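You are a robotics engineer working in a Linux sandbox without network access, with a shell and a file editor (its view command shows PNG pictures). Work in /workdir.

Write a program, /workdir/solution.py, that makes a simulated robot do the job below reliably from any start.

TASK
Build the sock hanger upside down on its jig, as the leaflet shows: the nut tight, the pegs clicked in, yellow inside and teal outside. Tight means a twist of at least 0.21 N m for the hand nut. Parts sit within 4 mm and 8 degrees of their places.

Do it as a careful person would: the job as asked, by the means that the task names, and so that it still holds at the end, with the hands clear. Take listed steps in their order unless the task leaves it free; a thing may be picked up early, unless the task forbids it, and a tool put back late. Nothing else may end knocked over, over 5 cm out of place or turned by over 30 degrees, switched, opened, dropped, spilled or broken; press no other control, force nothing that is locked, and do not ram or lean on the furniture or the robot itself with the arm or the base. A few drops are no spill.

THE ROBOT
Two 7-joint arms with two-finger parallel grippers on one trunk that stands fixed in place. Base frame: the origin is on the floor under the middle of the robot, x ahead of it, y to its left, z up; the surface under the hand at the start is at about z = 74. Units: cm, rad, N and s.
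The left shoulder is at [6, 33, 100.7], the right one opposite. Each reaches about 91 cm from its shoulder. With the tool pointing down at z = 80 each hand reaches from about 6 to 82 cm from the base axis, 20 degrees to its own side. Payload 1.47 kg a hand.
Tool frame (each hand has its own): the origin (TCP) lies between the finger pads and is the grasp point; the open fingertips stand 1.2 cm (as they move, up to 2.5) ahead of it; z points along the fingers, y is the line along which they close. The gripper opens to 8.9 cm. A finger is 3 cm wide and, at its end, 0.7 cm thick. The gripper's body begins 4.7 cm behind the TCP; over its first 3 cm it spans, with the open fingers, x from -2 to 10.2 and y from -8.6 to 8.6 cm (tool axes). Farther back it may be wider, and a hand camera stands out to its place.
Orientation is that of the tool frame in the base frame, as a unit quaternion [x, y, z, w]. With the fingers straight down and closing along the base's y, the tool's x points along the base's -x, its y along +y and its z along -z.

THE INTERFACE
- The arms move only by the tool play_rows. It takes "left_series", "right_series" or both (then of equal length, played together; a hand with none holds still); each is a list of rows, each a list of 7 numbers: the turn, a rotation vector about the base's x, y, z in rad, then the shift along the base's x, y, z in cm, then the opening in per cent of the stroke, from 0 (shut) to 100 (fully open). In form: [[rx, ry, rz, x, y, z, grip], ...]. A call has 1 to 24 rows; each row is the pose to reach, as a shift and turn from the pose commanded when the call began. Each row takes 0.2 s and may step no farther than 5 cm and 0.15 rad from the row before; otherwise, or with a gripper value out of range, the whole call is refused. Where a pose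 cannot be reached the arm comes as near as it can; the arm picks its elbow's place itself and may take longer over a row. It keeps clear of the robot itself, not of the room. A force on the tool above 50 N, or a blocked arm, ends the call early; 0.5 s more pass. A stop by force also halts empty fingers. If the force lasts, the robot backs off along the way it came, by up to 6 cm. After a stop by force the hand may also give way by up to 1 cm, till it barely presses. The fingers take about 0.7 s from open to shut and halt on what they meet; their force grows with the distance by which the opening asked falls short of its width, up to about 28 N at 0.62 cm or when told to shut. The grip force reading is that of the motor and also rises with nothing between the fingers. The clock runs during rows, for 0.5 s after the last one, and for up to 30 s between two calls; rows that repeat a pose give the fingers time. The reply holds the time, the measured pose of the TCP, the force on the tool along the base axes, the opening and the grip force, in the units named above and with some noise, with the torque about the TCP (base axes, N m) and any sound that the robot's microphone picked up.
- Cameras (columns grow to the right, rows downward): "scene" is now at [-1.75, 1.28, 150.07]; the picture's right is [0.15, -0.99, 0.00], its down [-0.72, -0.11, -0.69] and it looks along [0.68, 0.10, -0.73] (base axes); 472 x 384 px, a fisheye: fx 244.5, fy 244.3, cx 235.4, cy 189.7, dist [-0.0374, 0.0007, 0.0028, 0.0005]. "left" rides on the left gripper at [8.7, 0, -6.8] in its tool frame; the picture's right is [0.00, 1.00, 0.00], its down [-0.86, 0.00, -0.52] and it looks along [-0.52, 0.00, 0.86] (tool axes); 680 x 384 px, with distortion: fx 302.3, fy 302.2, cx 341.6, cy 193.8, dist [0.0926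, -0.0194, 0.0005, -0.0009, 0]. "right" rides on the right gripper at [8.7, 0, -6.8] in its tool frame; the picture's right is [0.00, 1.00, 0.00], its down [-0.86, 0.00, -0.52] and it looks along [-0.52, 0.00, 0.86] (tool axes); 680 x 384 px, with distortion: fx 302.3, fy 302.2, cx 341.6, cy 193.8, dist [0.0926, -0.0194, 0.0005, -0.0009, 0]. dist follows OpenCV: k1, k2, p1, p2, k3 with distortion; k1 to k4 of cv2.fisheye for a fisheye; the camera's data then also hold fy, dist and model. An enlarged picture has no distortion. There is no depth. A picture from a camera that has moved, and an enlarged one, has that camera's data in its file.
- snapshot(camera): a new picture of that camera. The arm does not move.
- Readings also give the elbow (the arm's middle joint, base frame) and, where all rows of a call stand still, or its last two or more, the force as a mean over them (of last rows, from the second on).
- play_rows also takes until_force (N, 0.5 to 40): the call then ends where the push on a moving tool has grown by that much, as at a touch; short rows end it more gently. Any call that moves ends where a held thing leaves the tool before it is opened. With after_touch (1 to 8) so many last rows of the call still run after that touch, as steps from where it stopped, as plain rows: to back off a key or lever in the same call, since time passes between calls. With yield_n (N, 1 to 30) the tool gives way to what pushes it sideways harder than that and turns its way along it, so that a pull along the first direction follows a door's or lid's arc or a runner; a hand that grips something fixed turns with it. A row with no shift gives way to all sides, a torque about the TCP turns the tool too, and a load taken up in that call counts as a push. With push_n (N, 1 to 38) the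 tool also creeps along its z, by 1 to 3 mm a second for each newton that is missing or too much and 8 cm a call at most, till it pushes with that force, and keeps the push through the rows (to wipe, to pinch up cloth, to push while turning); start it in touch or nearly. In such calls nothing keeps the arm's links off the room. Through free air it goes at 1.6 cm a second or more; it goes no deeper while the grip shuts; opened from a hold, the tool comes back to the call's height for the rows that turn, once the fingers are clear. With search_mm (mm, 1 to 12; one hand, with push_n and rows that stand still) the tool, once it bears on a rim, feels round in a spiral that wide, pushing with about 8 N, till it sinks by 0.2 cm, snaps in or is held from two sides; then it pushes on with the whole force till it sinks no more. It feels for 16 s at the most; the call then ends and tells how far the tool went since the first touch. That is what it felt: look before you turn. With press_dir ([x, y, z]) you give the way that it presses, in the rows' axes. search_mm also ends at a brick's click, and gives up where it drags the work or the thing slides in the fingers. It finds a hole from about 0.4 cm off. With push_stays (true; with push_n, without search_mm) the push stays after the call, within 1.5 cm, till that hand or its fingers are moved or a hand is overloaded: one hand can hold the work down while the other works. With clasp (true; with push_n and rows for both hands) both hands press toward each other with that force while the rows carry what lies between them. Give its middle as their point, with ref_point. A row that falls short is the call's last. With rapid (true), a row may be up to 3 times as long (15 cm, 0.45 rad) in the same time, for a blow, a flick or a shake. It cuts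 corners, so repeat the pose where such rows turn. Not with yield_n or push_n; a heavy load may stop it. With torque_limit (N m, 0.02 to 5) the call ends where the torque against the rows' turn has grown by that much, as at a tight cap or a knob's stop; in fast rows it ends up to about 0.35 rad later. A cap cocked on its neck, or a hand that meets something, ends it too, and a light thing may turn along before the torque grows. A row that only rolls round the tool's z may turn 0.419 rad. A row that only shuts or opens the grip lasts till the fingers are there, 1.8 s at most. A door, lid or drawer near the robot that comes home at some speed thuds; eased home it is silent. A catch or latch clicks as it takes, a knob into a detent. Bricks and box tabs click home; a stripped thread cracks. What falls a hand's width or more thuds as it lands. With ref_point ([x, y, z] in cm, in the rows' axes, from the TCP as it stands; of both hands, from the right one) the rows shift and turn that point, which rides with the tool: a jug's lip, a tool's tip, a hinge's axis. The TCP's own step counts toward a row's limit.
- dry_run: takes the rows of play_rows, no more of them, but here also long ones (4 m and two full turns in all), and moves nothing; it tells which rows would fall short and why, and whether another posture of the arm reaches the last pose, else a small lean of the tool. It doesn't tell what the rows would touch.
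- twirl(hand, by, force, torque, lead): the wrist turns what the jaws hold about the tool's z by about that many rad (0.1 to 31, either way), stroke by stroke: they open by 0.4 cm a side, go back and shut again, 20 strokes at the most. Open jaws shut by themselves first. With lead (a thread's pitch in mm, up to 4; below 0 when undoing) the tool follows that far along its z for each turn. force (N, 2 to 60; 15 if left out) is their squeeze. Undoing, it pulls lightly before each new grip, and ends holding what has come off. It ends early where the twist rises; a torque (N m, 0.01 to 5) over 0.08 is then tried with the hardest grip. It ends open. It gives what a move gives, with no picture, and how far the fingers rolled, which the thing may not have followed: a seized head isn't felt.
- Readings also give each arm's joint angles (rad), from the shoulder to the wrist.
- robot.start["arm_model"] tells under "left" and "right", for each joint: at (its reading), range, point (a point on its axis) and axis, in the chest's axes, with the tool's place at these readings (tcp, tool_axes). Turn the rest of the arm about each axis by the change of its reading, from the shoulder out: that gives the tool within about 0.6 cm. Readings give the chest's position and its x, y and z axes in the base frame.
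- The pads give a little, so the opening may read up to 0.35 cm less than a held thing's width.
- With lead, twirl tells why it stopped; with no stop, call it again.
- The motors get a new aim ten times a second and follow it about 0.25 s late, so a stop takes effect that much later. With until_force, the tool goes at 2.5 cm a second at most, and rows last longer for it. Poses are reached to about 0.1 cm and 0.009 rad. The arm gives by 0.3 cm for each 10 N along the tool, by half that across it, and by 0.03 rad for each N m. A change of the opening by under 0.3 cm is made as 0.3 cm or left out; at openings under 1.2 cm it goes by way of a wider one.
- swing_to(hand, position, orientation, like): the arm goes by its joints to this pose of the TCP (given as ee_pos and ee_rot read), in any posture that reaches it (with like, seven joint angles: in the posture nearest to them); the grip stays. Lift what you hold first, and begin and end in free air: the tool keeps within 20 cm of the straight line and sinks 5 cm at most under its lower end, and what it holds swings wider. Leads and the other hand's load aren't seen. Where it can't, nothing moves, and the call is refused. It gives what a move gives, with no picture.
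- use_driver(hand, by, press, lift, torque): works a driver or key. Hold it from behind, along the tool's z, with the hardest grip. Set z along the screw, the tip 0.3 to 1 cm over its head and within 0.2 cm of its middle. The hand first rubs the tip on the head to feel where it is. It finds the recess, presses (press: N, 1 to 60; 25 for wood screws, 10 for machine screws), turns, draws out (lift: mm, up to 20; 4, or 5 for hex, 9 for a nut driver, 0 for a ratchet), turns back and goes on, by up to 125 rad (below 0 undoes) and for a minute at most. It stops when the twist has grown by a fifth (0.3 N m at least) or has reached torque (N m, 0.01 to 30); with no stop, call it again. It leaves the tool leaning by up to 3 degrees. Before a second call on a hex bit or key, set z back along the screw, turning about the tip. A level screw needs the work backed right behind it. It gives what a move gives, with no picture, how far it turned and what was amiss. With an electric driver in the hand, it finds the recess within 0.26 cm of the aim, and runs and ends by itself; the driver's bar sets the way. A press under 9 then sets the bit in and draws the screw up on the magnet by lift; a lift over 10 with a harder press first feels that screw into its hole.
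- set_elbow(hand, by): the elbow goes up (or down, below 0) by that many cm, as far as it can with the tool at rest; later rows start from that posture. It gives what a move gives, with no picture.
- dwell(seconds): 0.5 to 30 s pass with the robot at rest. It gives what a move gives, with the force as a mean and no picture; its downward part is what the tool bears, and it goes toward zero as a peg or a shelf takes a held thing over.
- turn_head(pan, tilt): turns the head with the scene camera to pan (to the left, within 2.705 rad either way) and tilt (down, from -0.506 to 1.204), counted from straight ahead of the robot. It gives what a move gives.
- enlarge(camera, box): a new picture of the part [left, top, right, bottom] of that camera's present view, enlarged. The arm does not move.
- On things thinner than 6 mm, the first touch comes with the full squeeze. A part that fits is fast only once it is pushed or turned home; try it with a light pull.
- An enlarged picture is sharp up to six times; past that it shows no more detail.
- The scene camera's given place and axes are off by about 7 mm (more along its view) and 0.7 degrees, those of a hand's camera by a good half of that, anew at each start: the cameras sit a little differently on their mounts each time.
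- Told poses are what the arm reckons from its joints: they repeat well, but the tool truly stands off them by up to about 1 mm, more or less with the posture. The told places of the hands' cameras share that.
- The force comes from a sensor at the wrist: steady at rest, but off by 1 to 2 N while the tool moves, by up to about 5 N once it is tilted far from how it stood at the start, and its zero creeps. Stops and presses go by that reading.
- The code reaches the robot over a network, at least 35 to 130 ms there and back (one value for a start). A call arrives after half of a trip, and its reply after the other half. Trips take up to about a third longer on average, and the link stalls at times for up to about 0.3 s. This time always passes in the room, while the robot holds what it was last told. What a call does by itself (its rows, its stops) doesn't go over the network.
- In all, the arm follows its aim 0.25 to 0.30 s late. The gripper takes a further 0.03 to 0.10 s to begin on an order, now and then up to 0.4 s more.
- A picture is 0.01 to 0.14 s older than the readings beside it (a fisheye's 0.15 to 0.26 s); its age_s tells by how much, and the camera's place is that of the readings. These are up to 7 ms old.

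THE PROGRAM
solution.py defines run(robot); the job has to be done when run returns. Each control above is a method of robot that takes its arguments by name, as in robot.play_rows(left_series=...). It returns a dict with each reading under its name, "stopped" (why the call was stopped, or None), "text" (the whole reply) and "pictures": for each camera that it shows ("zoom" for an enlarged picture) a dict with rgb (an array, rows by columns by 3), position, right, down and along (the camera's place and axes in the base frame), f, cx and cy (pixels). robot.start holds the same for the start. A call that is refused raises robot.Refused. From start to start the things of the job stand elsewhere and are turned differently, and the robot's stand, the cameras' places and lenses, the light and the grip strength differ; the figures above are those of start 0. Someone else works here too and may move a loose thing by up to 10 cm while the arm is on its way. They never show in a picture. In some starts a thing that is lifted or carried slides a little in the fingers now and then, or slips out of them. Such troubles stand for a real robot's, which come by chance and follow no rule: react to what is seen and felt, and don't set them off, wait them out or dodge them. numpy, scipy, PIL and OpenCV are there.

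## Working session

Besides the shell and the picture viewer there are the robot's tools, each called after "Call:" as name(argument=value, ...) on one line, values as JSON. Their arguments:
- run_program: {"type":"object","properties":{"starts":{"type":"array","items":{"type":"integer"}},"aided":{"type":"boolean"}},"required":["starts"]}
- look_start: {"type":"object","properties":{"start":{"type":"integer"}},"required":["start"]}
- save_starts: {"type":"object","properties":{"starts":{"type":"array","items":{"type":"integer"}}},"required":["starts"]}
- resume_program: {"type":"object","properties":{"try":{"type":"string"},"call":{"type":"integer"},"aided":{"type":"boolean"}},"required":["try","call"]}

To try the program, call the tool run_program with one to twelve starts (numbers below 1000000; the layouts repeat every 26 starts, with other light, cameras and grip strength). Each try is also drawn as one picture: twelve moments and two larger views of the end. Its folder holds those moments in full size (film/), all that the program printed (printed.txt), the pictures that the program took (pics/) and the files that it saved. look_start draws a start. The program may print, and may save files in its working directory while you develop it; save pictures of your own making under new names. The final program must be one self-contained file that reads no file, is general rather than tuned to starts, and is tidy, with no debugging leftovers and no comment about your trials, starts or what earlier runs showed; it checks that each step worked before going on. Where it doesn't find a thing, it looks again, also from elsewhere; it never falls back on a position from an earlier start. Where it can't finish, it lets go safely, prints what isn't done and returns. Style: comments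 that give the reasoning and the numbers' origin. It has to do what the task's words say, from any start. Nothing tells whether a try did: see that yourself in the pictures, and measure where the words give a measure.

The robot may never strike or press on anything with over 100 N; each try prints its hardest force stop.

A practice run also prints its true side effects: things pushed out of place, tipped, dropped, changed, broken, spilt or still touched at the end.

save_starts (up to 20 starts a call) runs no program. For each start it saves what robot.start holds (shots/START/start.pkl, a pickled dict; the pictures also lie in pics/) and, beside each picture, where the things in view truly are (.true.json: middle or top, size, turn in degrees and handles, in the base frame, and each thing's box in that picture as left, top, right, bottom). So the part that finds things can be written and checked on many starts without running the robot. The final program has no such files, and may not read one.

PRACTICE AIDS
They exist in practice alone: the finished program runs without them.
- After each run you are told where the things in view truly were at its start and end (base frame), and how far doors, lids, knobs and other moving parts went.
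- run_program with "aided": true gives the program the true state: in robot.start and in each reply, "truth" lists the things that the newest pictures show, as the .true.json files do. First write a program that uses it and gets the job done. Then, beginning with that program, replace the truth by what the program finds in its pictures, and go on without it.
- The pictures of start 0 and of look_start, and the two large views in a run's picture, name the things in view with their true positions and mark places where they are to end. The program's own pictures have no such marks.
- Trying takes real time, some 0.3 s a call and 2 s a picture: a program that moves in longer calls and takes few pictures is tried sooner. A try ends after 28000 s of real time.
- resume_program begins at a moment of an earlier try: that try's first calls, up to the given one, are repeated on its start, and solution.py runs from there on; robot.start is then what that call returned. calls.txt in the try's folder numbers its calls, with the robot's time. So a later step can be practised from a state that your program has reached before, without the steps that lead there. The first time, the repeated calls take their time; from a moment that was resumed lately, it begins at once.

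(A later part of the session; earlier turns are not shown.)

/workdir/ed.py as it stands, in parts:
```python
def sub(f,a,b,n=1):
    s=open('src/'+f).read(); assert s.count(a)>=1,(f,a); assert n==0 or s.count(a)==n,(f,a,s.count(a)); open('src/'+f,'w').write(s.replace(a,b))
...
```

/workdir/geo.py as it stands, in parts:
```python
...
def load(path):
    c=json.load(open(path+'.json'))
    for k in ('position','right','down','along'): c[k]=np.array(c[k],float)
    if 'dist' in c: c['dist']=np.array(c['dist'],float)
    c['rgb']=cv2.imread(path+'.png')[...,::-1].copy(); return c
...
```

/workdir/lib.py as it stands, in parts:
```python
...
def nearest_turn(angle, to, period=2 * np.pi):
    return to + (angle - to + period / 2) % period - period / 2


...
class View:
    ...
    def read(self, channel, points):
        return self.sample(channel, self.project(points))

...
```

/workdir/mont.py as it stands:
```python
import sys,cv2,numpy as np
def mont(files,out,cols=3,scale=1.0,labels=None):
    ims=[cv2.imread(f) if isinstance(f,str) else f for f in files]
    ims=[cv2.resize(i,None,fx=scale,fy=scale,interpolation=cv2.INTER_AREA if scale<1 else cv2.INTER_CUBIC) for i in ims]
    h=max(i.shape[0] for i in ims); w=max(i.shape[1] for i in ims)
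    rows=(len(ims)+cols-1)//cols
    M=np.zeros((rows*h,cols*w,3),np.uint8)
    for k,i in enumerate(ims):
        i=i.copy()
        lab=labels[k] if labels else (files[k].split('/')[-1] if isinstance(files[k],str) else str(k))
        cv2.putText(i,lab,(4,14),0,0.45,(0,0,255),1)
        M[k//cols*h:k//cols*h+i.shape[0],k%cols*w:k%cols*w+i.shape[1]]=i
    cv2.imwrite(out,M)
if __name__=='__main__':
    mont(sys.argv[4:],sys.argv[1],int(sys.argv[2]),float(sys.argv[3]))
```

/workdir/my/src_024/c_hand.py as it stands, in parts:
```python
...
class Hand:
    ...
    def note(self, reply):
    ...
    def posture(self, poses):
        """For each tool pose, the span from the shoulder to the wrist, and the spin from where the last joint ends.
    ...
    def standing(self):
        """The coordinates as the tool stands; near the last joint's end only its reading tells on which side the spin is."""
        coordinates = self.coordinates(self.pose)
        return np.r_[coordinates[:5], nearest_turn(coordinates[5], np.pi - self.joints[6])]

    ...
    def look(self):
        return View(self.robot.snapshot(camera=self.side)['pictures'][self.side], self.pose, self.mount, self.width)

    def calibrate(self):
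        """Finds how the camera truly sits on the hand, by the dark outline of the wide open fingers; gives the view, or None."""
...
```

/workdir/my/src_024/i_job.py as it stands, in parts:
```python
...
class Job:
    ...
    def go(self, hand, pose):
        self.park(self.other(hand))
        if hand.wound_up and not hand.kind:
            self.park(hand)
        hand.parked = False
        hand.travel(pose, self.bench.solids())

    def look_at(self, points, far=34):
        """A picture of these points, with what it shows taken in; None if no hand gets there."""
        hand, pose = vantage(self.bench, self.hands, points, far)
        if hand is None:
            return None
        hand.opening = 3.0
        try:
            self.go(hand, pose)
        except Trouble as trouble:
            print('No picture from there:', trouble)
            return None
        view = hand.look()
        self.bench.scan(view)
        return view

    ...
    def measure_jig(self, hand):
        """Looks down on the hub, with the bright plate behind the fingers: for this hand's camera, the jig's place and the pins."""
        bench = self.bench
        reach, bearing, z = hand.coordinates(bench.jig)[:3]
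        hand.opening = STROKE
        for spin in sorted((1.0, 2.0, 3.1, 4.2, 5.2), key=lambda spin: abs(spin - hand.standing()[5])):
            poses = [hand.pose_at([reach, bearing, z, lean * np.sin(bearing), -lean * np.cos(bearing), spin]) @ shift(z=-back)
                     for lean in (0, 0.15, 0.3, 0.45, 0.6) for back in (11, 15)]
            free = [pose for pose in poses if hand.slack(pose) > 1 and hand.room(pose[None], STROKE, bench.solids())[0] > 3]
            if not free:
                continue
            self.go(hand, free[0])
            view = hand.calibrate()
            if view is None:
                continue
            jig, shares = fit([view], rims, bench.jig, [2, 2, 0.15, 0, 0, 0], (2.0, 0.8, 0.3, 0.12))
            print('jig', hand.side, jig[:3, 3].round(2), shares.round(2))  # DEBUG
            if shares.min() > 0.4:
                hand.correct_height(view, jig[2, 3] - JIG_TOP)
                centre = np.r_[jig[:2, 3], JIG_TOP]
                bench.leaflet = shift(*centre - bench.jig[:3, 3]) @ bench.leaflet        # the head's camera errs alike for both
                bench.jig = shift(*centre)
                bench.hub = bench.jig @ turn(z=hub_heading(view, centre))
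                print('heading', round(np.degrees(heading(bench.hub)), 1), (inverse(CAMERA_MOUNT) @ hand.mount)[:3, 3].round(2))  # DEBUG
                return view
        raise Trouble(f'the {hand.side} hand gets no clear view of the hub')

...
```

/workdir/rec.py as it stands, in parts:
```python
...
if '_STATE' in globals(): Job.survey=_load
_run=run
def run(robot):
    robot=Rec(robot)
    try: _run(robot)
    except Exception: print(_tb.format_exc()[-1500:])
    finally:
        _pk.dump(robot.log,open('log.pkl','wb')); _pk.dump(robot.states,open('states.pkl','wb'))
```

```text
       ~~~~~~~~~^^^^^^^^^^^^^^^^^^^^^^^^^^^^^^^^^^^^^^^^^^^^^^^^^^^^^^^^^^^^^^^^^^^^^^^^^^^^^^^^^^^^^^^
  File "solution.py", line 441, in call
    raise Trouble(f'the robot refused a move: {refusal}') from refusal
<run_path>.Trouble: the robot refused a move: row 1 steps farther than a row can; nothing moved

Not finished: the robot refused a move: row 1 steps farther than a row can; nothing moved. Still to be fitted: 6 x bar, 1 x disc, 1 x nut, 6 x yellow peg, 6 x teal peg

start 122: the program ran to its end; ended at 30 s after 15 calls; force stops 0; side effects: none; picture: runs/025_start122/film.png
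truly, at the start (base frame, cm): hanger arm middle [65.3, 22.1, 74.7], turned 3.0 degrees; hanger arm middle [49.0, 22.5, 74.7], turned -51.0 degrees; hanger arm middle [51.8, 42.1, 74.7], turned -95.0 degrees; hanger arm middle [82.5, 37.1, 74.7], turned 55.0 degrees; hanger arm middle [70.3, 37.7, 74.7], turned -135.0 degrees; hanger arm middle [77.8, 23.1, 74.7], turned -112.0 degrees; locking disc middle [76.0, -23.9, 74.8], turned 29.0 degrees; hand nut middle [59.7, -35.8, 74.7], turned 162.0 degrees; yellow swivel peg middle [53.3, -15.9, 78.3], turned -114.0 degrees; yellow swivel peg middle [51.5, -20.0, 78.3], turned -114.0 degrees; yellow swivel peg middle [49.7, -24.2, 78.3], turned -114.0 degrees; yellow swivel peg middle [57.1, -17.6, 78.3], turned -114.0 degrees; yellow swivel peg middle [55.3, -21.7, 78.3], turned -114.0 degrees; yellow swivel peg middle [53.5, -25.9, 78.3], turned -114.0 degrees; teal swivel peg middle [61.0, -19.3, 78.3], turned -114.0 degrees; teal swivel peg middle [59.2, -23.5, 78.3], turned -114.0 degrees
truly, at the end (base frame, cm): hanger arm middle [65.3, 22.1, 74.7], turned 3.0 degrees; hanger arm middle [49.0, 22.5, 74.7], turned -51.0 degrees; hanger arm middle [51.8, 42.1, 74.7], turned -95.0 degrees; hanger arm middle [82.5, 37.1, 74.7], turned 55.0 degrees; hanger arm middle [70.3, 37.7, 74.7], turned -135.0 degrees; hanger arm middle [77.8, 23.1, 74.7], turned -112.0 degrees; locking disc middle [76.0, -23.9, 74.8], turned 29.0 degrees; hand nut middle [59.7, -35.8, 74.7], turned 162.0 degrees; yellow swivel peg middle [53.3, -15.9, 78.3], turned -114.0 degrees; yellow swivel peg middle [51.5, -20.0, 78.3], turned -114.0 degrees; yellow swivel peg middle [49.7, -24.2, 78.3], turned -114.0 degrees; yellow swivel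 peg middle [57.1, -17.6, 78.3], turned -114.0 degrees; yellow swivel peg middle [55.3, -21.7, 78.3], turned -114.0 degrees; yellow swivel peg middle [53.5, -25.9, 78.3], turned -114.0 degrees; teal swivel peg middle [61.0, -19.3, 78.3], turned -114.0 degrees; teal swivel peg middle [59.2, -23.5, 78.3], turned -114.0 degrees
jig right [61.    3.94 81.65] [0.92 0.8 ]
heading 29.5 [0.06 0.43 0.74]
jig(hand), self.look_round(bench.jig[:2, 3] + [3, 28 * hand.sign])]
              ~~~~~~~~~~~~~~~~^^^^^^
  File "solution.py", line 1571, in measure_jig
    self.go(hand, free[0])
    ~~~~~~~^^^^^^^^^^^^^^^
  File "solution.py", line 1485, in go
    hand.travel(pose, self.bench.solids())
    ~~~~~~~~~~~^^^^^^^^^^^^^^^^^^^^^^^^^^^
  File "solution.py", line 587, in travel
    stopped = self.play(self.route(goal, solids) + [goal])
  File "solution.py", line 528, in play
    if self.call('play_rows', **{self.side + '_series': self.rows(poses[first:first + 20])}, **options)['stopped']:
       ~~~~~~~~~^^^^^^^^^^^^^^^^^^^^^^^^^^^^^^^^^^^^^^^^^^^^^^^^^^^^^^^^^^^^^^^^^^^^^^^^^^^^^^^^^^^^^^^
  File "solution.py", line 441, in call
    raise Trouble(f'the robot refused a move: {refusal}') from refusal
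<run_path>.Trouble: the robot refused a move: row 1 steps farther than a row can; nothing moved

Not finished: the robot refused a move: row 1 steps farther than a row can; nothing moved. Still to be fitted: 6 x bar, 1 x disc, 1 x nut, 6 x yellow peg, 6 x teal peg

start 123: the program ran to its end; ended at 29 s after 15 calls; force stops 0; side effects: none; picture: runs/025_start123/film.png
truly, at the start (base frame, cm): hanger arm middle [58.8, 16.0, 74.7], turned 36.0 degrees; hanger arm middle [49.9, 28.0, 74.7], turned 19.0 degrees; hanger arm middle [42.8, -7.4, 74.7], turned -86.0 degrees; hanger arm middle [47.4, 11.3, 74.7], turned -95.0 degrees; hanger arm middle [62.1, 30.6, 74.7], turned -91.0 degrees; hanger arm middle [88.5, 12.7, 74.7], turned -165.0 degrees; locking disc middle [75.9, -35.4, 74.8], turned -108.0 degrees; hand nut middle [45.1, -21.9, 74.7], turned 116.0 degrees; yellow swivel peg middle [50.8, -28.1, 78.3], turned -103.0 degrees; yellow swivel peg middle [49.7, -32.5, 78.3], turned -103.0 degrees; yellow swivel peg middle [48.7, -36.9, 78.3], turned -103.0 degrees; yellow swivel peg middle [54.9, -29.1, 78.3], turned -103.0 degrees; yellow swivel peg middle [53.8, -33.5, 78.3], turned -103.0 degrees; yellow swivel peg middle [52.8, -37.9, 78.3], turned -103.0 degrees; teal swivel peg middle [58.9, -30.1, 78.3], turned -103.0 degrees; teal swivel peg middle [57.9, -34.4, 78.3], turned -103.0 degrees
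truly, at the end (base frame, cm): hanger arm middle [58.8, 16.0, 74.7], turned 36.0 degrees; hanger arm middle [49.9, 28.0, 74.7], turned 19.0 degrees; hanger arm middle [42.8, -7.4, 74.7], turned -86.0 degrees; hanger arm middle [47.4, 11.3, 74.7], turned -95.0 degrees; hanger arm middle [62.1, 30.6, 74.7], turned -91.0 degrees; hanger arm middle [88.5, 12.7, 74.7], turned -165.0 degrees; locking disc middle [75.9, -35.4, 74.8], turned -108.0 degrees; hand nut middle [45.1, -21.9, 74.7], turned 116.0 degrees; yellow swivel peg middle [50.8, -28.1, 78.3], turned -103.0 degrees; yellow swivel peg middle [49.7, -32.5, 78.3], turned -103.0 degrees; yellow swivel peg middle [48.7, -36.9, 78.3], turned -103.0 degrees; yellow swivel peg middle [54.9, -29.1, 78.3], turned -103.0 degrees; yellow swivel peg middle [53.8, -33.5, 78.3], turned -103.0 degrees; yellow swivel peg middle [52.8, -37.9, 78.3], turned -103.0 degrees; teal swivel peg middle [58.9, -30.1, 78.3], turned -103.0 degrees; teal swivel peg middle [57.9, -34.4, 78.3], turned -103.0 degrees
jig right [60.9  -5.99 81.7 ] [0.9  0.84]
heading 30.0 [-0.33  0.14 -0.2 ]
jig(hand), self.look_round(bench.jig[:2, 3] + [3, 28 * hand.sign])]
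              ~~~~~~~~~~~~~~~~^^^^^^
  File "solution.py", line 1571, in measure_jig
    self.go(hand, free[0])
    ~~~~~~~^^^^^^^^^^^^^^^
  File "solution.py", line 1485, in go
    hand.travel(pose, self.bench.solids())
    ~~~~~~~~~~~^^^^^^^^^^^^^^^^^^^^^^^^^^^
  File "solution.py", line 587, in travel
    stopped = self.play(self.route(goal, solids) + [goal])
  File "solution.py", line 528, in play
    if self.call('play_rows', **{self.side + '_series': self.rows(poses[first:first + 20])}, **options)['stopped']:
       ~~~~~~~~~^^^^^^^^^^^^^^^^^^^^^^^^^^^^^^^^^^^^^^^^^^^^^^^^^^^^^^^^^^^^^^^^^^^^^^^^^^^^^^^^^^^^^^^
  File "solution.py", line 441, in call
    raise Trouble(f'the robot refused a move: {refusal}') from refusal
<run_path>.Trouble: the robot refused a move: row 1 steps farther than a row can; nothing moved

Not finished: the robot refused a move: row 1 steps farther than a row can; nothing moved. Still to be fitted: 6 x bar, 1 x disc, 1 x nut, 6 x yellow peg, 6 x teal peg

start 124: the program ran to its end; ended at 27 s after 15 calls; force stops 0; side effects: none; picture: runs/025_start124/film.png
truly, at the start (base frame, cm): hanger arm middle [46.6, 25.5, 74.7], turned 66.0 degrees; hanger arm middle [52.8, 35.3, 74.7], turned 89.0 degrees; hanger arm middle [65.8, 23.7, 74.7], turned 98.0 degrees; hanger arm middle [58.8, 28.2, 74.7], turned 97.0 degrees; hanger arm middle [77.4, 31.0, 74.7], turned 165.0 degrees; hanger arm middle [75.4, 18.1, 74.7], turned 126.0 degrees; locking disc middle [49.3, -38.8, 74.8], turned 55.0 degrees; hand nut middle [86.6, -19.3, 74.7], turned -9.0 degrees; yellow swivel peg middle [51.6, -10.0, 78.3], turned -109.0 degrees; yellow swivel peg middle [50.1, -14.2, 78.3], turned -109.0 degrees; yellow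 swivel peg middle [48.6, -18.5, 78.3], turned -109.0 degrees; yellow swivel peg middle [55.5, -11.4, 78.3], turned -109.0 degrees; yellow swivel peg middle [54.1, -15.6, 78.3], turned -109.0 degrees; yellow swivel peg middle [52.6, -19.9, 78.3], turned -109.0 degrees; teal swivel peg middle [59.5, -12.7, 78.3], turned -109.0 degrees; teal swivel peg middle [58.0, -17.0, 78.3], turned -109.0 degrees
truly, at the end (base frame, cm): hanger arm middle [46.6, 25.5, 74.7], turned 66.0 degrees; hanger arm middle [52.8, 35.3, 74.7], turned 89.0 degrees; hanger arm middle [65.8, 23.7, 74.7], turned 98.0 degrees; hanger arm middle [58.8, 28.2, 74.7], turned 97.0 degrees; hanger arm middle [77.4, 31.0, 74.7], turned 165.0 degrees; hanger arm middle [75.4, 18.1, 74.7], turned 126.0 degrees; locking disc middle [49.3, -38.8, 74.8], turned 55.0 degrees; hand nut middle [86.6, -19.3, 74.7], turned -9.0 degrees; yellow swivel peg middle [51.6, -10.0, 78.3], turned -109.0 degrees; yellow swivel peg middle [50.1, -14.2, 78.3], turned -109.0 degrees; yellow swivel peg middle [48.6, -18.5, 78.3], turned -109.0 degrees; yellow swivel peg middle [55.5, -11.4, 78.3], turned -109.0 degrees; yellow swivel peg middle [54.1, -15.6, 78.3], turned -109.0 degrees; yellow swivel peg middle [52.6, -19.9, 78.3], turned -109.0 degrees; teal swivel peg middle [59.5, -12.7, 78.3], turned -109.0 degrees; teal swivel peg middle [58.0, -17.0, 78.3], turned -109.0 degrees
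jig right [61.12  3.89 81.65] [0.76 0.99]
heading 30.5 [-0.14 -0.17 -0.31]
jig(hand), self.look_round(bench.jig[:2, 3] + [3, 28 * hand.sign])]
              ~~~~~~~~~~~~~~~~^^^^^^
  File "solution.py", line 1571, in measure_jig
    self.go(hand, free[0])
    ~~~~~~~^^^^^^^^^^^^^^^
  File "solution.py", line 1485, in go
    hand.travel(pose, self.bench.solids())
    ~~~~~~~~~~~^^^^^^^^^^^^^^^^^^^^^^^^^^^
  File "solution.py", line 587, in travel
    stopped = self.play(self.route(goal, solids) + [goal])
  File "solution.py", line 528, in play
    if self.call('play_rows', **{self.side + '_series': self.rows(poses[first:first + 20])}, **options)['stopped']:
       ~~~~~~~~~^^^^^^^^^^^^^^^^^^^^^^^^^^^^^^^^^^^^^^^^^^^^^^^^^^^^^^^^^^^^^^^^^^^^^^^^^^^^^^^^^^^^^^^
  File "solution.py", line 441, in call
    raise Trouble(f'the robot refused a move: {refusal}') from refusal
<run_path>.Trouble: the robot refused a move: row 1 steps farther than a row can; nothing moved

Not finished: the robot refused a move: row 1 steps farther than a row can; nothing moved. Still to be fitted: 6 x bar, 1 x disc, 1 x nut, 6 x yellow peg, 6 x teal peg

start 127: the program ran to its end; ended at 43 s after 20 calls; force stops 0; side effects: none; picture: runs/025_start127/film.png
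truly, at the start (base frame, cm): hanger arm middle [48.2, 59.0, 74.7], turned -19.0 degrees; hanger arm middle [40.2, 45.8, 74.7], turned 95.0 degrees; hanger arm middle [31.7, 50.8, 74.7], turned 111.0 degrees; hanger arm middle [44.7, 46.1, 74.7], turned 96.0 degrees; hanger arm middle [49.4, 45.3, 74.7], turned -80.0 degrees; hanger arm middle [65.1, 32.9, 74.7], turned -127.0 degrees; locking disc middle [71.2, -12.7, 74.8], turned 174.0 degrees; hand nut middle [31.5, 8.7, 74.7], turned -161.0 degrees; yellow swivel peg middle [42.8, 3.0, 78.3], turned -114.0 degrees; yellow swivel peg middle [41.0, -1.1, 78.3], turned -114.0 degrees; yellow swivel peg middle [39.1, -5.2, 78.3], turned -114.0 degrees; yellow swivel peg middle [46.6, 1.2, 78.3], turned -114.0 degrees; yellow swivel peg middle [44.8, -2.9, 78.3], turned -114.0 degrees; yellow swivel peg middle [42.9, -7.0, 78.3], turned -114.0 degrees; teal swivel peg middle [50.5, -0.5, 78.3], turned -114.0 degrees; teal swivel peg middle [48.6, -4.6, 78.3], turned -114.0 degrees
truly, at the end (base frame, cm): hanger arm middle [48.2, 59.0, 74.7], turned -19.0 degrees; hanger arm middle [40.2, 45.8, 74.7], turned 95.0 degrees; hanger arm middle [31.7, 50.8, 74.7], turned 111.0 degrees; hanger arm middle [44.7, 46.1, 74.7], turned 96.0 degrees; hanger arm middle [49.4, 45.3, 74.7], turned -80.0 degrees; hanger arm middle [65.1, 32.9, 74.7], turned -127.0 degrees; locking disc middle [71.2, -12.7, 74.8], turned 174.0 degrees; hand nut middle [31.5, 8.7, 74.7], turned -161.0 degrees; yellow swivel peg middle [42.8, 3.0, 78.3], turned -114.0 degrees; yellow swivel peg middle [41.0, -1.1, 78.3], turned -114.0 degrees; yellow swivel peg middle [39.1, -5.2, 78.3], turned -114.0 degrees; yellow swivel peg middle [46.6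, 1.2, 78.3], turned -114.0 degrees; yellow swivel peg middle [44.8, -2.9, 78.3], turned -114.0 degrees; yellow swivel peg middle [42.9, -7.0, 78.3], turned -114.0 degrees; teal swivel peg middle [50.5, -0.5, 78.3], turned -114.0 degrees; teal swivel peg middle [48.6, -4.6, 78.3], turned -114.0 degrees
jig right [45.79 19.05 81.62] [0.67 0.81]
heading 30.0 [ 0.16 -0.07 -0.4 ]
Traceback (most recent call last):
  File "solution.py", line 1963, in build
    self.survey()
    ~~~~~~~~~~~^^
  File "solution.py", line 1539, in survey
    views += [self.measure_jig(hand), self.look_round(bench.jig[:2, 3] + [3, 28 * hand.sign])]
              ~~~~~~~~~~~~~~~~^^^^^^
  File "solution.py", line 1571, in measure_jig
    self.go(hand, free[0])
    ~~~~~~~^^^^^^^^^^^^^^^
  File "solution.py", line 1485, in go
    hand.travel(pose, self.bench.solids())
    ~~~~~~~~~~~^^^^^^^^^^^^^^^^^^^^^^^^^^^
  File "solution.py", line 593, in travel
    raise Trouble(stopped or 'a pose is out of reach')
<run_path>.Trouble: a pose is out of reach

Not finished: a pose is out of reach. Still to be fitted: 6 x bar, 1 x disc, 1 x nut, 6 x yellow peg, 6 x teal peg

start 128: the program ran to its end; ended at 30 s after 15 calls; force stops 0; side effects: none; picture: runs/025_start128/film.png
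truly, at the start (base frame, cm): hanger arm middle [41.6, 18.0, 74.7], turned 59.0 degrees; hanger arm middle [72.9, 23.4, 74.7], turned 90.0 degrees; hanger arm middle [47.1, 42.5, 74.7], turned -113.0 degrees; hanger arm middle [52.8, 24.7, 74.7], turned -122.0 degrees; hanger arm middle [61.2, 30.2, 74.7], turned -96.0 degrees; hanger arm middle [76.8, 36.9, 74.7], turned 29.0 degrees; locking disc middle [64.0, -26.5, 74.8], turned -1.0 degrees; hand nut middle [71.1, -7.3, 74.7], turned -151.0 degrees; yellow swivel peg middle [39.2, -21.8, 78.3], turned -93.0 degrees; yellow swivel peg middle [39.0, -26.3, 78.3], turned -93.0 degrees; yellow swivel peg middle [38.7, -30.8, 78.3], turned -93.0 degrees; yellow swivel peg middle [43.4, -22.1, 78.3], turned -93.0 degrees; yellow swivel peg middle [43.2, -26.5, 78.3], turned -93.0 degrees; yellow swivel peg middle [42.9, -31.0, 78.3], turned -93.0 degrees; teal swivel peg middle [47.6, -22.3, 78.3], turned -93.0 degrees; teal swivel peg middle [47.4, -26.8, 78.3], turned -93.0 degrees
truly, at the end (base frame, cm): hanger arm middle [41.6, 18.0, 74.7], turned 59.0 degrees; hanger arm middle [72.9, 23.4, 74.7], turned 90.0 degrees; hanger arm middle [47.1, 42.5, 74.7], turned -113.0 degrees; hanger arm middle [52.8, 24.7, 74.7], turned -122.0 degrees; hanger arm middle [61.2, 30.2, 74.7], turned -96.0 degrees; hanger arm middle [76.8, 36.9, 74.7], turned 29.0 degrees; locking disc middle [64.0, -26.5, 74.8], turned -1.0 degrees; yellow swivel peg middle [39.2, -21.8, 78.3], turned -93.0 degrees; yellow swivel peg middle [39.0, -26.3, 78.3], turned -93.0 degrees; yellow swivel peg middle [38.7, -30.8, 78.3], turned -93.0 degrees; yellow swivel peg middle [43.4, -22.1, 78.3], turned -93.0 degrees; yellow swivel peg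 middle [43.2, -26.5, 78.3], turned -93.0 degrees; yellow swivel peg middle [42.9, -31.0, 78.3], turned -93.0 degrees; teal swivel peg middle [47.6, -22.3, 78.3], turned -93.0 degrees; teal swivel peg middle [47.4, -26.8, 78.3], turned -93.0 degrees; teal swivel peg middle [47.1, -31.3, 78.3], turned -93.0 degrees
jig right [55.9   3.95 81.57] [0.89 1.  ]
heading 30.0 [ 0.25 -0.02  0.46]
jig(hand), self.look_round(bench.jig[:2, 3] + [3, 28 * hand.sign])]
              ~~~~~~~~~~~~~~~~^^^^^^
  File "solution.py", line 1571, in measure_jig
    self.go(hand, free[0])
    ~~~~~~~^^^^^^^^^^^^^^^
  File "solution.py", line 1485, in go
    hand.travel(pose, self.bench.solids())
    ~~~~~~~~~~~^^^^^^^^^^^^^^^^^^^^^^^^^^^
  File "solution.py", line 587, in travel
    stopped = self.play(self.route(goal, solids) + [goal])
  File "solution.py", line 528, in play
    if self.call('play_rows', **{self.side + '_series': self.rows(poses[first:first + 20])}, **options)['stopped']:
       ~~~~~~~~~^^^^^^^^^^^^^^^^^^^^^^^^^^^^^^^^^^^^^^^^^^^^^^^^^^^^^^^^^^^^^^^^^^^^^^^^^^^^^^^^^^^^^^^
  File "solution.py", line 441, in call
    raise Trouble(f'the robot refused a move: {refusal}') from refusal
<run_path>.Trouble: the robot refused a move: row 1 steps farther than a row can; nothing moved

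Not finished: the robot refused a move: row 1 steps farther than a row can; nothing moved. Still to be fitted: 6 x bar, 1 x disc, 1 x nut, 6 x yellow peg, 6 x teal peg
```

```bash
cd /workdir && cat runs/025_start109/calls.txt | cut -c1-200; cat dev.py my/st.py; python3 - <<'E'
import pickle,numpy as np
L=pickle.load(open('runs/025_start109/log.pkl','rb'))
for n,k,r in L:
    print(n,[ (a,len(b)) for a,b in k.items() if 'series' in a], r.get('left_ee_pos'), r.get('left_joint angles'), r.get('stopped'))
E
```

```text
1 4.6 s play_rows
2 6.4 s set_elbow
3 10.8 s play_rows
4 11.7 s set_elbow
5 11.8 s snapshot
6 16.7 s play_rows
7 19.1 s play_rows
8 19.1 s snapshot
9 21.9 s play_rows
10 22.0 s snapshot
11 26.8 s play_rows
12 28.0 s play_rows
13 29.3 s play_rows
14 30.2 s set_elbow
import pickle, numpy as np, cv2
from lib import *
from mont import mont
def pose_of(r,side):
    p=shift(*r[side+'_ee_pos']); p[:3,:3]=Rotation.from_quat(r[side+'_ee_rot']).as_matrix(); return p
def views_of(path,mounts=None):
    """list of (call index, side, kind, View)"""
    L=pickle.load(open(path,'rb')); out=[]; last=L[0][2]
    for i,(n,k,r) in enumerate(L):
        if isinstance(r,dict) and 'left_ee_pos' in r: last=r
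        if n in('snapshot','enlarge'):
            side=k['camera']; key=side if n=='snapshot' else 'zoom'
            if side=='scene': out.append((i,side,key,View(r['pictures'][key]))); continue
            out.append((i,side,key,View(r['pictures'][key],pose_of(last,side),(mounts or {}).get(side,CAMERA_MOUNT),last[side+'_grip_width'])))
    return L,out
def bgr(v): return np.ascontiguousarray(np.clip(v.rgb,0,255).astype(np.uint8)[...,::-1])
def dots(im,px,col=(0,0,255),s=1,r=1):
    for p in np.reshape(px,(-1,2)):
        if abs(p).max()<5000: cv2.circle(im,(int(round((p[0]+.5)*s*16-8)),int(round((p[1]+.5)*s*16-8))),int(r*16),col,-1,cv2.LINE_AA,4)
    return im
def show_edges(v,edges,pose,s=1,span=None):
    im=cv2.resize(bgr(v),None,fx=s,fy=s,interpolation=cv2.INTER_CUBIC)
    for e in edges:
        dots(im,v.project(carry(pose,e.points)),(0,0,255),s,0.8)
        if span: dots(im,e.find(v,pose,span)[1],(0,255,0),s,0.6)
    return im
np.set_printoptions(precision=3,suppress=True,linewidth=170)
def calibrated_views(run):
    L=pickle.load(open(run+'/log.pkl','rb')); mounts={}
    class R:
        def __init__(s,r): s.start=r
        def snapshot(s,camera): return s.start
    S=run.rstrip('/').split('start')[-1]
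    import os
    r=pickle.load(open(f'shots/{S}/start.pkl','rb')) if os.path.exists(f'shots/{S}') else L[0][2]
    for s in ('left','right'):
        h=Hand(R(r),s); h.calibrate(); mounts[s]=h.mount
    L,V=views_of(run+'/log.pkl',mounts)
    return L,{i:v for i,s,k,v in V}
def crop(im,px,m=30):
    lo=np.maximum(px.min(0)-m,0).astype(int); hi=(px.max(0)+m).astype(int); return im[lo[1]:hi[1],lo[0]:hi[0]]
def hcat(ims):
    H=max(i.shape[0] for i in ims); return np.hstack([np.pad(i,((0,H-i.shape[0]),(0,4),(0,0))) for i in ims])
def vcat(ims):
    W=max(i.shape[1] for i in ims); return np.vstack([np.pad(i,((0,4),(0,W-i.shape[1]),(0,0))) for i in ims])
import sys,os; sys.path.insert(0,"/workdir"); os.chdir("/workdir")
from dev import *
import types
KINDS={k.name:k for k in NEEDED}
def state(run,call):
    L=pickle.load(open(f'runs/{run}/log.pkl','rb')); S=pickle.load(open(f'runs/{run}/states.pkl','rb')); st=pickle.loads(S[call])
    r=[x[2] for x in L[:call+1] if 'left_ee_pos' in x[2]][-1]
    rb=types.SimpleNamespace(start=dict(L[0][2],**{k:v for k,v in r.items() if k!='pictures'}))
    hands=[Hand(rb,'right'),Hand(rb,'left')]
    for h,(h.mount,h.sag,h.parked,h.opening) in zip(hands,st['hands']): h.note(h.reply)
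    b=Bench(np.zeros(3),np.eye(4)); b.__dict__.update(st['bench'])
    b.loose=[Part(KINDS[n],p,r) for n,p,r in st['loose']]; b.filled={KINDS[n]:v for n,v in st['filled'].items()}
    b.rack_lost=st['bench'].get('rack_lost',False)
    return L,hands,b
start [] [45.19, 9.92, 105.47] [0.482, -0.084, 0.047, 1.881, 0.003, 1.344, -2.613] None
play_rows [('right_series', 20)] [45.19, 9.91, 105.47] [0.482, -0.082, 0.049, 1.881, 0.003, 1.344, -2.613] None
set_elbow [] [45.19, 9.93, 105.47] [0.482, -0.084, 0.049, 1.881, 0.003, 1.344, -2.613] None
play_rows [('left_series', 19)] [23.92, 60.76, 104.92] [1.302, -1.801, -0.497, 2.082, -1.121, 2.601, -3.06] None
set_elbow [] [23.91, 60.76, 104.96] [1.302, -1.799, -0.497, 2.08, -1.121, 2.601, -3.06] None
snapshot [] None None None
play_rows [('right_series', 20)] [23.87, 60.76, 104.97] [1.3, -1.799, -0.497, 2.082, -1.119, 2.602, -3.06] None
play_rows [('right_series', 8)] [23.88, 60.77, 104.96] [1.3, -1.799, -0.497, 2.08, -1.119, 2.601, -3.06] None
snapshot [] None None None
play_rows [('right_series', 10)] [23.88, 60.76, 104.96] [1.3, -1.799, -0.497, 2.08, -1.119, 2.601, -3.06] None
snapshot [] None None None
play_rows [('right_series', 18)] [23.87, 60.77, 104.96] [1.3, -1.799, -0.497, 2.082, -1.119, 2.601, -3.06] None
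play_rows [('left_series', 20)] [28.57, 60.27, 104.07] [1.569, -1.878, -0.414, 2.04, -1.262, 2.726, -3.061] None
play_rows [('left_series', 3)] [23.83, 60.78, 105.02] [1.417, -1.848, -0.41, 2.063, -1.136, 2.707, -2.985] None
set_elbow [] [23.87, 60.77, 105.02] [1.368, -1.827, -0.449, 2.072, -1.131, 2.663, -3.016] None
```

```bash
cd /workdir && python3 - <<'E'
import sys; sys.path.insert(0,'my')
from st import *
import glob
for run in sorted(glob.glob('runs/023_*'))[:3]:
    L=pickle.load(open(run+'/log.pkl','rb'))
    rb=types.SimpleNamespace(start=L[0][2])
    for side in('left','right'):
        h=Hand(rb,side); d=[]
        for n,k,r in L:
            if 'left_ee_pos' in r:
                h.note(r); d.append(nearest_turn(h.posture(h.pose)[1]-(np.pi+h.sign*h.joints[6]),0))
        print(run,side,np.percentile(d,[0,5,50,95,100]))
E
python3 - <<'E'
import sys; sys.path.insert(0,'/workdir')
from ed import *
sub('/workdir/src/c_hand.py','np.pi - self.joints[6])]','np.pi + self.sign * self.joints[6])]')
E
cat ed.py; cat p.sh; grep -n "joints\[6\]" src/*.py
```

```text
runs/023_start12 left [-0.526 -0.167 -0.121  0.777  0.78 ]
runs/023_start12 right [-0.334 -0.206  0.086  0.348  0.525]
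runs/023_start15 left [-0.325 -0.251 -0.118  0.021  0.113]
runs/023_start15 right [-0.283 -0.127 -0.057 -0.056  0.213]
runs/023_start18 left [-0.346 -0.13   0.011  0.853  0.859]
runs/023_start18 right [-0.295  0.076  0.08   0.41   0.421]
def sub(f,a,b,n=1):
    s=open('src/'+f).read(); assert s.count(a)>=1,(f,a); assert n==0 or s.count(a)==n,(f,a,s.count(a)); open('src/'+f,'w').write(s.replace(a,b))
def between(f,a,b,new):
    s=open('src/'+f).read(); i=s.index(a); j=s.index(b,i) if b else len(s); open('src/'+f,'w').write(s[:i]+new+s[j:])
#!/bin/bash
for r in "$@"; do echo "== $r"; grep -v '^ *\(~\|\^\)' /workdir/runs/$r/printed.txt | cut -c1-190; done
src/c_hand.py:179:        return np.r_[coordinates[:5], nearest_turn(coordinates[5], np.pi - self.joints[6])]
src/c_hand.py:276:                      orientation=self.reply[self.side + '_ee_rot'], like=[-1.0, -0.5, 0.0, 2.27, 0.0, 1.4, float(self.joints[6])])
src/i_job.py:473:            print(' stroke %.1f z %.2f' % (turned, hand.pose[2, 3]), hand.force, hand.reply[hand.side + '_ft_torque'], hand.width, round(hand.joints[6], 2), (hand.reply['stopped'] or '')[28:70])  # DEBUGTraceback (most recent call last):
  File "<stdin>", line 3, in <module>
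  File "/workdir/ed.py", line 2, in sub
    s=open('src/'+f).read(); assert s.count(a)>=1,(f,a); assert n==0 or s.count(a)==n,(f,a,s.count(a)); open('src/'+f,'w').write(s.replace(a,b))
      ~~~~^^^^^^^^^^
FileNotFoundError: [Errno 2] No such file or directory: 'src//workdir/src/c_hand.py'
```

```bash
cd /workdir && python3 - <<'E'
from ed import *
sub('c_hand.py','np.pi - self.joints[6])]','np.pi + self.sign * self.joints[6])]')
sub('i_job.py','''            if not free:
                continue
            self.go(hand, free[0])
            view = hand.calibrate()
''','''            view = hand.calibrate() if free and self.reaches(hand, free[0]) else None
''')
sub('i_job.py','''    def look_at(self, points, far=34):''','''    def reaches(self, hand, pose):
        """Goes to a pose for which others could stand in, and tells whether that worked."""
        try:
            self.go(hand, pose)
        except Trouble as trouble:
            print('No picture from there:', trouble)
            return False
        return True

    def look_at(self, points, far=34):''')
sub('i_job.py','''        try:
            self.go(hand, pose)
        except Trouble as trouble:
            print('No picture from there:', trouble)
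            return None
        view = hand.look()
''','''        if not self.reaches(hand, pose):
            return None
        view = hand.look()
''')
s=open('rec.py').read()
s=s.replace("_run=run\n","""import builtins as _bi
_dbg=open('dbg.txt','w')
def print(*a):
    t=' '.join(map(str,a)); _dbg.write(t+'\\n'); _dbg.flush()
    if t.startswith(('Trouble','No pic','Not fin','The sock','!')): _bi.print(t[:200])
_run=run
""").replace("print(_tb.format_exc()[-1500:])","print('!',_tb.format_exc()[-1500:])")
open('rec.py','w').write(s)
s=open('p.sh').read().replace('printed.txt','dbg.txt'); open('p.sh','w').write(s)
E
./build.sh rec.py; cat res.sh; cat sum.py
```

```text
#!/bin/bash
# usage: res.sh RUNDIR CALL  -> dev build that resumes there
cd /workdir; python3 -c "
import pickle,sys
print('\n_STATE='+repr(pickle.load(open('runs/$1/states.pkl','rb'))[$2]))" > my/state.py && shift 2 && ./build.sh my/state.py "$@" rec.py
import sys,pickle,numpy as np
from dev import *
L=pickle.load(open(sys.argv[1]+'/log.pkl','rb'))
a,b=(int(sys.argv[2]),int(sys.argv[3])) if len(sys.argv)>3 else (0,len(L))
for i,(n,k,r) in list(enumerate(L))[a:b]:
    if 'left_ee_pos' not in r: print(i,n,k); continue
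    s='left' if 'left_series' in k or k.get('hand')=='left' else 'right'
    o={x:y for x,y in k.items() if 'series' not in x}
    rows=k.get(s+'_series',[])
    print(i,n,s[0],len(rows),o,'t',r['t'],np.array(r[s+'_ee_pos']),'w',r[s+'_grip_width'],'F',np.array(r[s+'_contact_force']),'j',np.array(r[s+'_joint angles']).round(2),(r['stopped'] or '')[:150],r.get('heard') or '')
```

Call:
run_program(starts=[109,116], aided=true)

```text
start 109: the program ran to its end; ended at 888 s after 525 calls; force stops 0; side effects: none; picture: runs/026_start109/film.png
truly, at the start (base frame, cm): hanger arm middle [43.6, 34.6, 74.7], turned -100.0 degrees; hanger arm middle [89.0, 24.5, 74.7], turned 84.0 degrees; hanger arm middle [82.4, -2.6, 74.7], turned 79.0 degrees; hanger arm middle [55.0, 37.6, 74.7], turned 153.0 degrees; hanger arm middle [54.2, 28.7, 74.7], turned -174.0 degrees; hanger arm middle [65.8, 31.8, 74.7], turned 88.0 degrees; locking disc middle [76.7, -21.7, 74.8], turned -45.0 degrees; hand nut middle [69.0, -33.4, 74.7], turned 141.0 degrees; yellow swivel peg middle [48.3, -26.2, 78.3], turned -113.0 degrees; yellow swivel peg middle [46.5, -30.3, 78.3], turned -113.0 degrees; yellow swivel peg middle [44.7, -34.4, 78.3], turned -113.0 degrees; yellow swivel peg middle [52.1, -27.9, 78.3], turned -113.0 degrees; yellow swivel peg middle [50.3, -32.0, 78.3], turned -113.0 degrees; yellow swivel peg middle [48.5, -36.1, 78.3], turned -113.0 degrees; teal swivel peg middle [56.0, -29.5, 78.3], turned -113.0 degrees; teal swivel peg middle [54.2, -33.7, 78.3], turned -113.0 degrees
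truly, at the end (base frame, cm): hanger arm middle [53.4, -5.7, 82.4], turned -148.0 degrees; hanger arm middle [68.5, -5.5, 82.4], turned -32.0 degrees; hanger arm middle [53.1, 3.1, 82.4], turned 152.0 degrees; hanger arm middle [60.5, 7.8, 82.4], turned 94.0 degrees; hanger arm middle [60.9, -9.9, 82.4], turned -91.0 degrees; hanger arm middle [68.5, 3.4, 82.4], turned 29.0 degrees; locking disc middle [61.0, -1.0, 83.9], turned -13.0 degrees; hand nut middle [60.9, -1.0, 85.4], turned 168.0 degrees; yellow swivel peg middle [60.9, -9.6, 85.9], turned -89.0 degrees; yellow swivel peg middle [53.7, -5.5, 85.9], turned -148.0 degrees; yellow swivel peg middle [68.2, 3.2, 85.9], turned -151.0 degrees; yellow swivel peg middle [68.2, -5.4, 85.9], turned -30.0 degrees; yellow swivel peg middle [53.4, 2.9, 85.9], turned -28.0 degrees; teal swivel peg middle [73.5, 6.1, 85.9], turned -151.0 degrees; teal swivel peg middle [60.1, 13.4, 85.9], turned -86.0 degrees; teal swivel peg middle [48.6, -8.7, 85.9], turned -148.0 degrees
Trouble: the disc was not taken: the fingers closed to 0.0 cm
The sock hanger is built.

start 116: the program ran to its end; ended at 892 s after 489 calls; force stops 1, the hardest at 50 N; side effects: none; picture: runs/026_start116/film.png
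truly, at the start (base frame, cm): hanger arm middle [42.4, 40.9, 74.7], turned -126.0 degrees; hanger arm middle [27.0, 40.0, 74.7], turned 93.0 degrees; hanger arm middle [47.5, 16.2, 74.7], turned 6.0 degrees; hanger arm middle [32.2, 16.7, 74.7], turned -87.0 degrees; hanger arm middle [47.5, 26.7, 74.7], turned 90.0 degrees; hanger arm middle [59.3, 27.6, 74.7], turned 154.0 degrees; locking disc middle [45.5, -48.6, 74.8], turned -4.0 degrees; hand nut middle [59.8, -30.3, 74.7], turned -178.0 degrees; yellow swivel peg middle [35.8, -18.2, 78.3], turned -98.0 degrees; yellow swivel peg middle [35.2, -22.6, 78.3], turned -98.0 degrees; yellow swivel peg middle [34.6, -27.1, 78.3], turned -98.0 degrees; yellow swivel peg middle [39.9, -18.7, 78.3], turned -98.0 degrees; yellow swivel peg middle [39.3, -23.2, 78.3], turned -98.0 degrees; yellow swivel peg middle [38.8, -27.7, 78.3], turned -98.0 degrees; teal swivel peg middle [44.1, -19.3, 78.3], turned -98.0 degrees; teal swivel peg middle [43.5, -23.7, 78.3], turned -98.0 degrees
truly, at the end (base frame, cm): hanger arm middle [38.9, -6.4, 82.4], turned -143.0 degrees; hanger arm middle [53.2, 4.1, 82.4], turned 36.0 degrees; hanger arm middle [46.5, -9.9, 82.4], turned -87.0 degrees; hanger arm middle [54.0, -4.8, 82.4], turned -24.0 degrees; hanger arm middle [45.2, 7.7, 82.4], turned 95.0 degrees; hanger arm middle [37.8, 2.4, 82.4], turned 158.0 degrees; locking disc middle [46.0, -1.1, 83.9], turned 62.0 degrees; hand nut middle [46.0, -1.1, 85.4], turned -143.0 degrees; yellow swivel peg middle [39.1, -6.1, 85.9], turned -143.0 degrees; yellow swivel peg middle [38.2, 2.3, 85.9], turned -25.0 degrees; yellow swivel peg middle [52.9, 3.9, 85.9], turned -144.0 degrees; yellow swivel peg middle [46.5,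 -9.6, 85.9], turned -87.0 degrees; yellow swivel peg middle [53.7, -4.6, 85.9], turned -24.0 degrees; yellow swivel peg middle [45.3, 7.3, 86.0], turned -87.0 degrees; teal swivel peg middle [44.8, 13.3, 85.9], turned -86.0 degrees; teal swivel peg middle [32.6, 4.6, 85.9], turned -24.0 degrees
The sock hanger is built.
```

```bash
cd /workdir; ./p.sh 026_start109 | grep -v 'push\|hold\|stroke\|twist\|down' | head -150
```

```text
== 026_start109
jig right [60.91 -0.97 81.68] [0.88 1.  ]
heading 29.5 [-0.08  0.05  0.37]
jig left [61.   -0.95 81.71] [0.9 1. ]
heading 30.0 [0.1  0.05 0.24]
leaflet [-1.4  -0.51] [ 89.1 -10.5] 2.3 [0.85 1.   1.  ]
@ 16 bar cpu 3
pick bar left [65.78 31.96 74.7 ] 88.3 lean 0.15 open 2.9 cost 0.2 seat 0 t 40.2
 aim [-0.    0.01 -0.  ] [ 0.004 -0.002 -0.003] hub [60.95 -0.92] 30.0 sag 0.08
 after True [60.98 -0.94] 30.1 sag 0.06 swing [0. 0. 0. 0. 0. 0.]
@ 30 bar cpu 3
pick bar left [54.08 28.73 74.7 ] -174.6 lean 0.15 open 2.9 cost 0.2 seat 4 t 63.7
 aim [ 0.12  0.01 -0.02] [-0.004  0.005  0.002] hub [60.99 -0.94] 30.1 sag 0.07
 after True [61.03 -0.93] 30.0 sag 0.07 swing [ 0.  0.  0.  0. -0.  0.]
@ 45 bar cpu 4
pick bar left [43.58 34.57 74.7 ] -100.4 lean 0.00 open 2.9 cost 0.0 seat 3 t 86.2
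 aim [-0.07 -0.03  0.  ] [ 0.006 -0.007  0.002] hub [60.99 -0.98] 30.0 sag 0.05
 after True [60.99 -0.96] 30.1 sag 0.04 swing [ 0.  0.  0. -0.  0.  0.]
@ 59 bar cpu 4
pick bar left [54.9  37.69 74.7 ] 153.2 lean 0.00 open 2.9 cost 0.0 seat 1 t 108.5
 aim [ 0.01 -0.01 -0.04] [-0.003  0.004 -0.   ] hub [60.99 -0.88] 30.0 sag 0.01
 after True [61.   -0.86] 29.9 sag 0.01 swing [ 0. -0.  0. -0.  0.  0.]
@ 73 bar cpu 5
pick bar left [89.07 24.64 74.7 ] 83.6 lean 0.90 open 6.7 cost 6.9 seat 5 t 132.2
 aim [-0.42  0.31 -0.22] [-0.001  0.001  0.018] hub [60.97 -0.89] 30.1 sag 0.05
 after True [60.92 -0.87] 29.9 sag 0.11 swing [ 0.1 -0.   0.   0.  -0.   0.1]
@ 88 bar cpu 6
pick bar right [82.38 -2.44 74.7 ] 78.7 lean 1.05 open 2.9 cost 2.1 seat None t 180.4
 aim [-0.02  0.04 -0.18] [-0.005  0.002  0.008] hub [60.92 -0.87] 29.9 sag 0.00
@ 111 bar cpu 9
pick bar right [ 54.95 -11.5   82.38] 59.5 lean 0.00 open 2.9 cost 0.0 seat 2 t 206.8
 aim [-0.18 -0.15 -0.11] [-0.003 -0.001  0.02 ] hub [60.8  -0.92] 30.8 sag -0.08
 search 0.09 [0.01, -0.06, -1.21] ): it sank and bears again, or is held from two sides; the com
 after True [60.84 -0.9 ] 30.8 sag -0.01 swing [ 0.1  1.3 -0.1 -0.3 -0.1  0.1]
 inspect True [] 30.3 [ 0.   2.4  0.2 -0.3 -0.7 -0. ]
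@ 129 disc cpu 10
pick disc right [ 76.66 -21.66  74.8 ] 0.0 lean 0.15 open 4.7 cost 0.2 seat 0 t 232.8
Trouble: the disc was not taken: the fingers closed to 0.0 cm
 inspect True [] 30.3 [ 0.1  2.6  0.3 -0.3 -0.7 -0.1]
@ 139 disc cpu 11
pick disc right [ 79.35 -29.61  74.8 ] 0.0 lean 0.30 open 4.7 cost 0.4 seat 0 t 247.3
 aim [ 0.12 -0.04  0.14] [-0.007  0.002 -0.006] hub [60.89 -0.93] 30.2 sag 0.03
 after True [60.91 -0.94] 30.2 sag 0.05 swing [ 0.1  2.5  0.8 -0.1 -0.6 -0.3]
@ 154 nut cpu 11
pick nut right [ 69.02 -33.37  74.7 ] 0.0 lean 0.00 open 5.0 cost 0.0 seat 0 t 270.8
 aim [-0.01  0.04  0.05] [ 0.     0.004 -0.001] hub [60.91 -0.94] 30.2 sag 0.04
 after True [60.86 -0.94] 29.8 sag 0.00 swing [-1.1  2.8  0.7  1.1 -1.  -0.7]
@ 235 yellow peg cpu 13
pick yellow peg right [ 52.13 -27.83  78.35] -113.5 lean 0.30 open 2.9 cost 0.4 seat 0 t 433.1
 socket [ 0.05 -0.02  0.  ] [0.8 1. ]
 aim [-0.07  0.06  0.05] [-0.002 -0.003 -0.003] hub [60.87 -0.9 ] 29.7 sag 0.07
 after True [60.87 -0.92] 29.8 sag 0.06 swing [-1.1  3.1  0.9  1.2 -0.9 -0.9]
@ 255 yellow peg cpu 14
pick yellow peg right [ 48.26 -26.16  78.35] -113.7 lean 0.30 open 2.9 cost 0.4 seat 1 t 462.6
 socket [ 0.   -0.01  0.  ] [1. 1.]
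 aim [-0.01 -0.05 -0.07] [0.004 0.006 0.   ] hub [60.85 -0.98] 30.0 sag 0.07
 after True [60.89 -1.01] 31.1 sag 0.04 swing [-1.6  3.   1.   1.1 -1.  -1. ]
@ 280 yellow peg cpu 15
pick yellow peg right [ 50.33 -31.99  78.35] -113.6 lean 0.30 open 2.9 cost 0.4 seat 5 t 499.5
 socket [ 0.05 -0.    0.  ] [1. 1.]
 aim [ 0.01  0.01 -0.03] [-0.002  0.003 -0.01 ] hub [60.94 -0.99] 30.9 sag 0.02
 after True [60.87 -0.9 ] 30.6 sag 0.05 swing [-1.5  3.   1.   1.1 -1.  -1. ]
@ 306 yellow peg cpu 16
pick yellow peg right [ 46.51 -30.28  78.35] -113.7 lean 0.00 open 2.9 cost 0.0 seat 4 t 538.1
 socket [ 0.    0.03 -0.  ] [1. 1.]
 aim [0.04 0.16 0.03] [0.004 0.003 0.001] hub [60.96 -0.92] 30.5 sag 0.03
 after True [60.94 -0.97] 29.0 sag -0.00 swing [-1.6  2.9  0.9  1.1 -0.9 -1.6]
@ 330 yellow peg cpu 17
pick yellow peg right [ 44.67 -34.47  78.35] -113.3 lean 0.00 open 2.9 cost 0.0 seat 3 t 571.7
 socket [0.04 0.02 0.  ] [1. 1.]
 aim [0.06 0.04 0.06] [ 0.005 -0.002  0.002] hub [60.95 -0.95] 29.1 sag 0.00
 after True [60.88 -1.  ] 28.4 sag -0.01 swing [-1.4  3.1  1.   1.8 -1.  -1.5]
@ 352 yellow peg cpu 18
pick yellow peg right [ 48.54 -36.13  78.35] -113.3 lean 0.00 open 2.9 cost 0.0 seat 2 t 602.9
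 socket [-0.   -0.02 -0.  ] [1. 1.]
 aim [-0.16  0.03 -0.02] [-0.003 -0.003  0.004] hub [60.89 -1.03] 28.4 sag 0.01
 after True [60.9  -0.98] 29.2 sag -0.03 swing [-1.1  3.2  0.9  1.8 -0.9 -1.5]
 inspect True [] 29.1 [-0.9  3.4  0.8  1.8 -0.8 -1. ]
@ 375 teal peg cpu 19
pick teal peg right [ 55.94 -29.51  78.35] -113.2 lean 0.60 open 2.9 cost 0.9 seat 0 t 636.4
 socket [-0.    0.02 -0.  ] [1.]
 aim [0.01 0.11 0.07] [-0.001 -0.003  0.   ] hub [60.8  -0.87] 29.0 sag 0.02
 after True [60.95 -0.89] 29.8 sag -0.03 swing [-0.8  3.4  0.8  1.8 -0.8 -1.1]
@ 404 teal peg cpu 20
pick teal peg right [ 59.72 -31.35  78.35] -113.9 lean 0.45 open 2.9 cost 0.7 seat 5 t 679.4
 socket [-0.02  0.   -0.  ] [1.]
 aim [-0.08 -0.1  -0.01] [ 0.004 -0.006 -0.009] hub [60.96 -0.93] 29.4 sag 0.01
 search 0.33 [-1.27  1.36  7.23] [0.34, -0.15, -0.43] 
 after True [60.94 -0.91] 29.5 sag 0.03 swing [-0.8  3.4  0.8  1.8 -0.8 -1.1]
@ 436 teal peg cpu 21
pick teal peg right [ 54.16 -33.61  78.35] -113.5 lean 0.45 open 2.9 cost 0.7 seat 1 t 741.8
 socket [-0.  0. -0.] [1. 1.]
 aim [-0.26 -0.04  0.03] [0.004 0.002 0.017] hub [60.9  -0.96] 30.6 sag 0.08
 after True [60.91 -0.97] 31.0 sag 0.09 swing [-0.9  3.4  0.9  1.7 -0.9 -1.1]
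@ 462 teal peg cpu 22
pick teal peg right [ 58.03 -35.32  78.35] -113.5 lean 0.00 open 2.9 cost 0.0 seat 4 t 782.4
 socket [ 0.07 -0.02  0.  ] [1. 1.]
 aim [-0.11 -0.11 -0.08] [ 0.007 -0.004 -0.015] hub [60.97 -1.02] 30.3 sag -0.05
 after True [60.98 -1.  ] 29.8 sag -0.06 swing [-1.   3.3  0.8  1.6 -0.8 -1.4]
@ 480 teal peg cpu 23
pick teal peg right [ 52.37 -37.84  78.35] -113.0 lean 0.00 open 2.9 cost 0.0 seat 3 t 807.1
 socket [ 0.1  -0.01  0.  ] [1. 1.]
 aim [-0.11 -0.09 -0.07] [ 0.003 -0.006  0.008] hub [60.93 -0.98] 30.2 sag -0.06
 after True [60.92 -1.  ] 29.9 sag -0.15 swing [-1.   3.3  0.9  1.7 -0.9 -1.4]
@ 501 teal peg cpu 23
pick teal peg right [ 56.2  -39.54  78.35] -112.9 lean 0.00 open 2.9 cost 0.0 seat 2 t 836.7
 socket [-0.05 -0.01 -0.  ] [1. 1.]
 aim [-0.17 -0.07  0.07] [-0.005  0.01   0.007] hub [60.93 -1.07] 30.2 sag -0.03
 search 0.17 [-0.39  0.28  8.15] [0.11, -0.25, -0.53] 
 after True [60.93 -1.05] 31.0 sag -0.05 swing [-1.4  2.5  1.3  1.4 -1.3 -1.8]
 inspect True [] 30.9 [-1.5  2.9  1.4  1.4 -1.4 -2.5]
The sock hanger is built.
```

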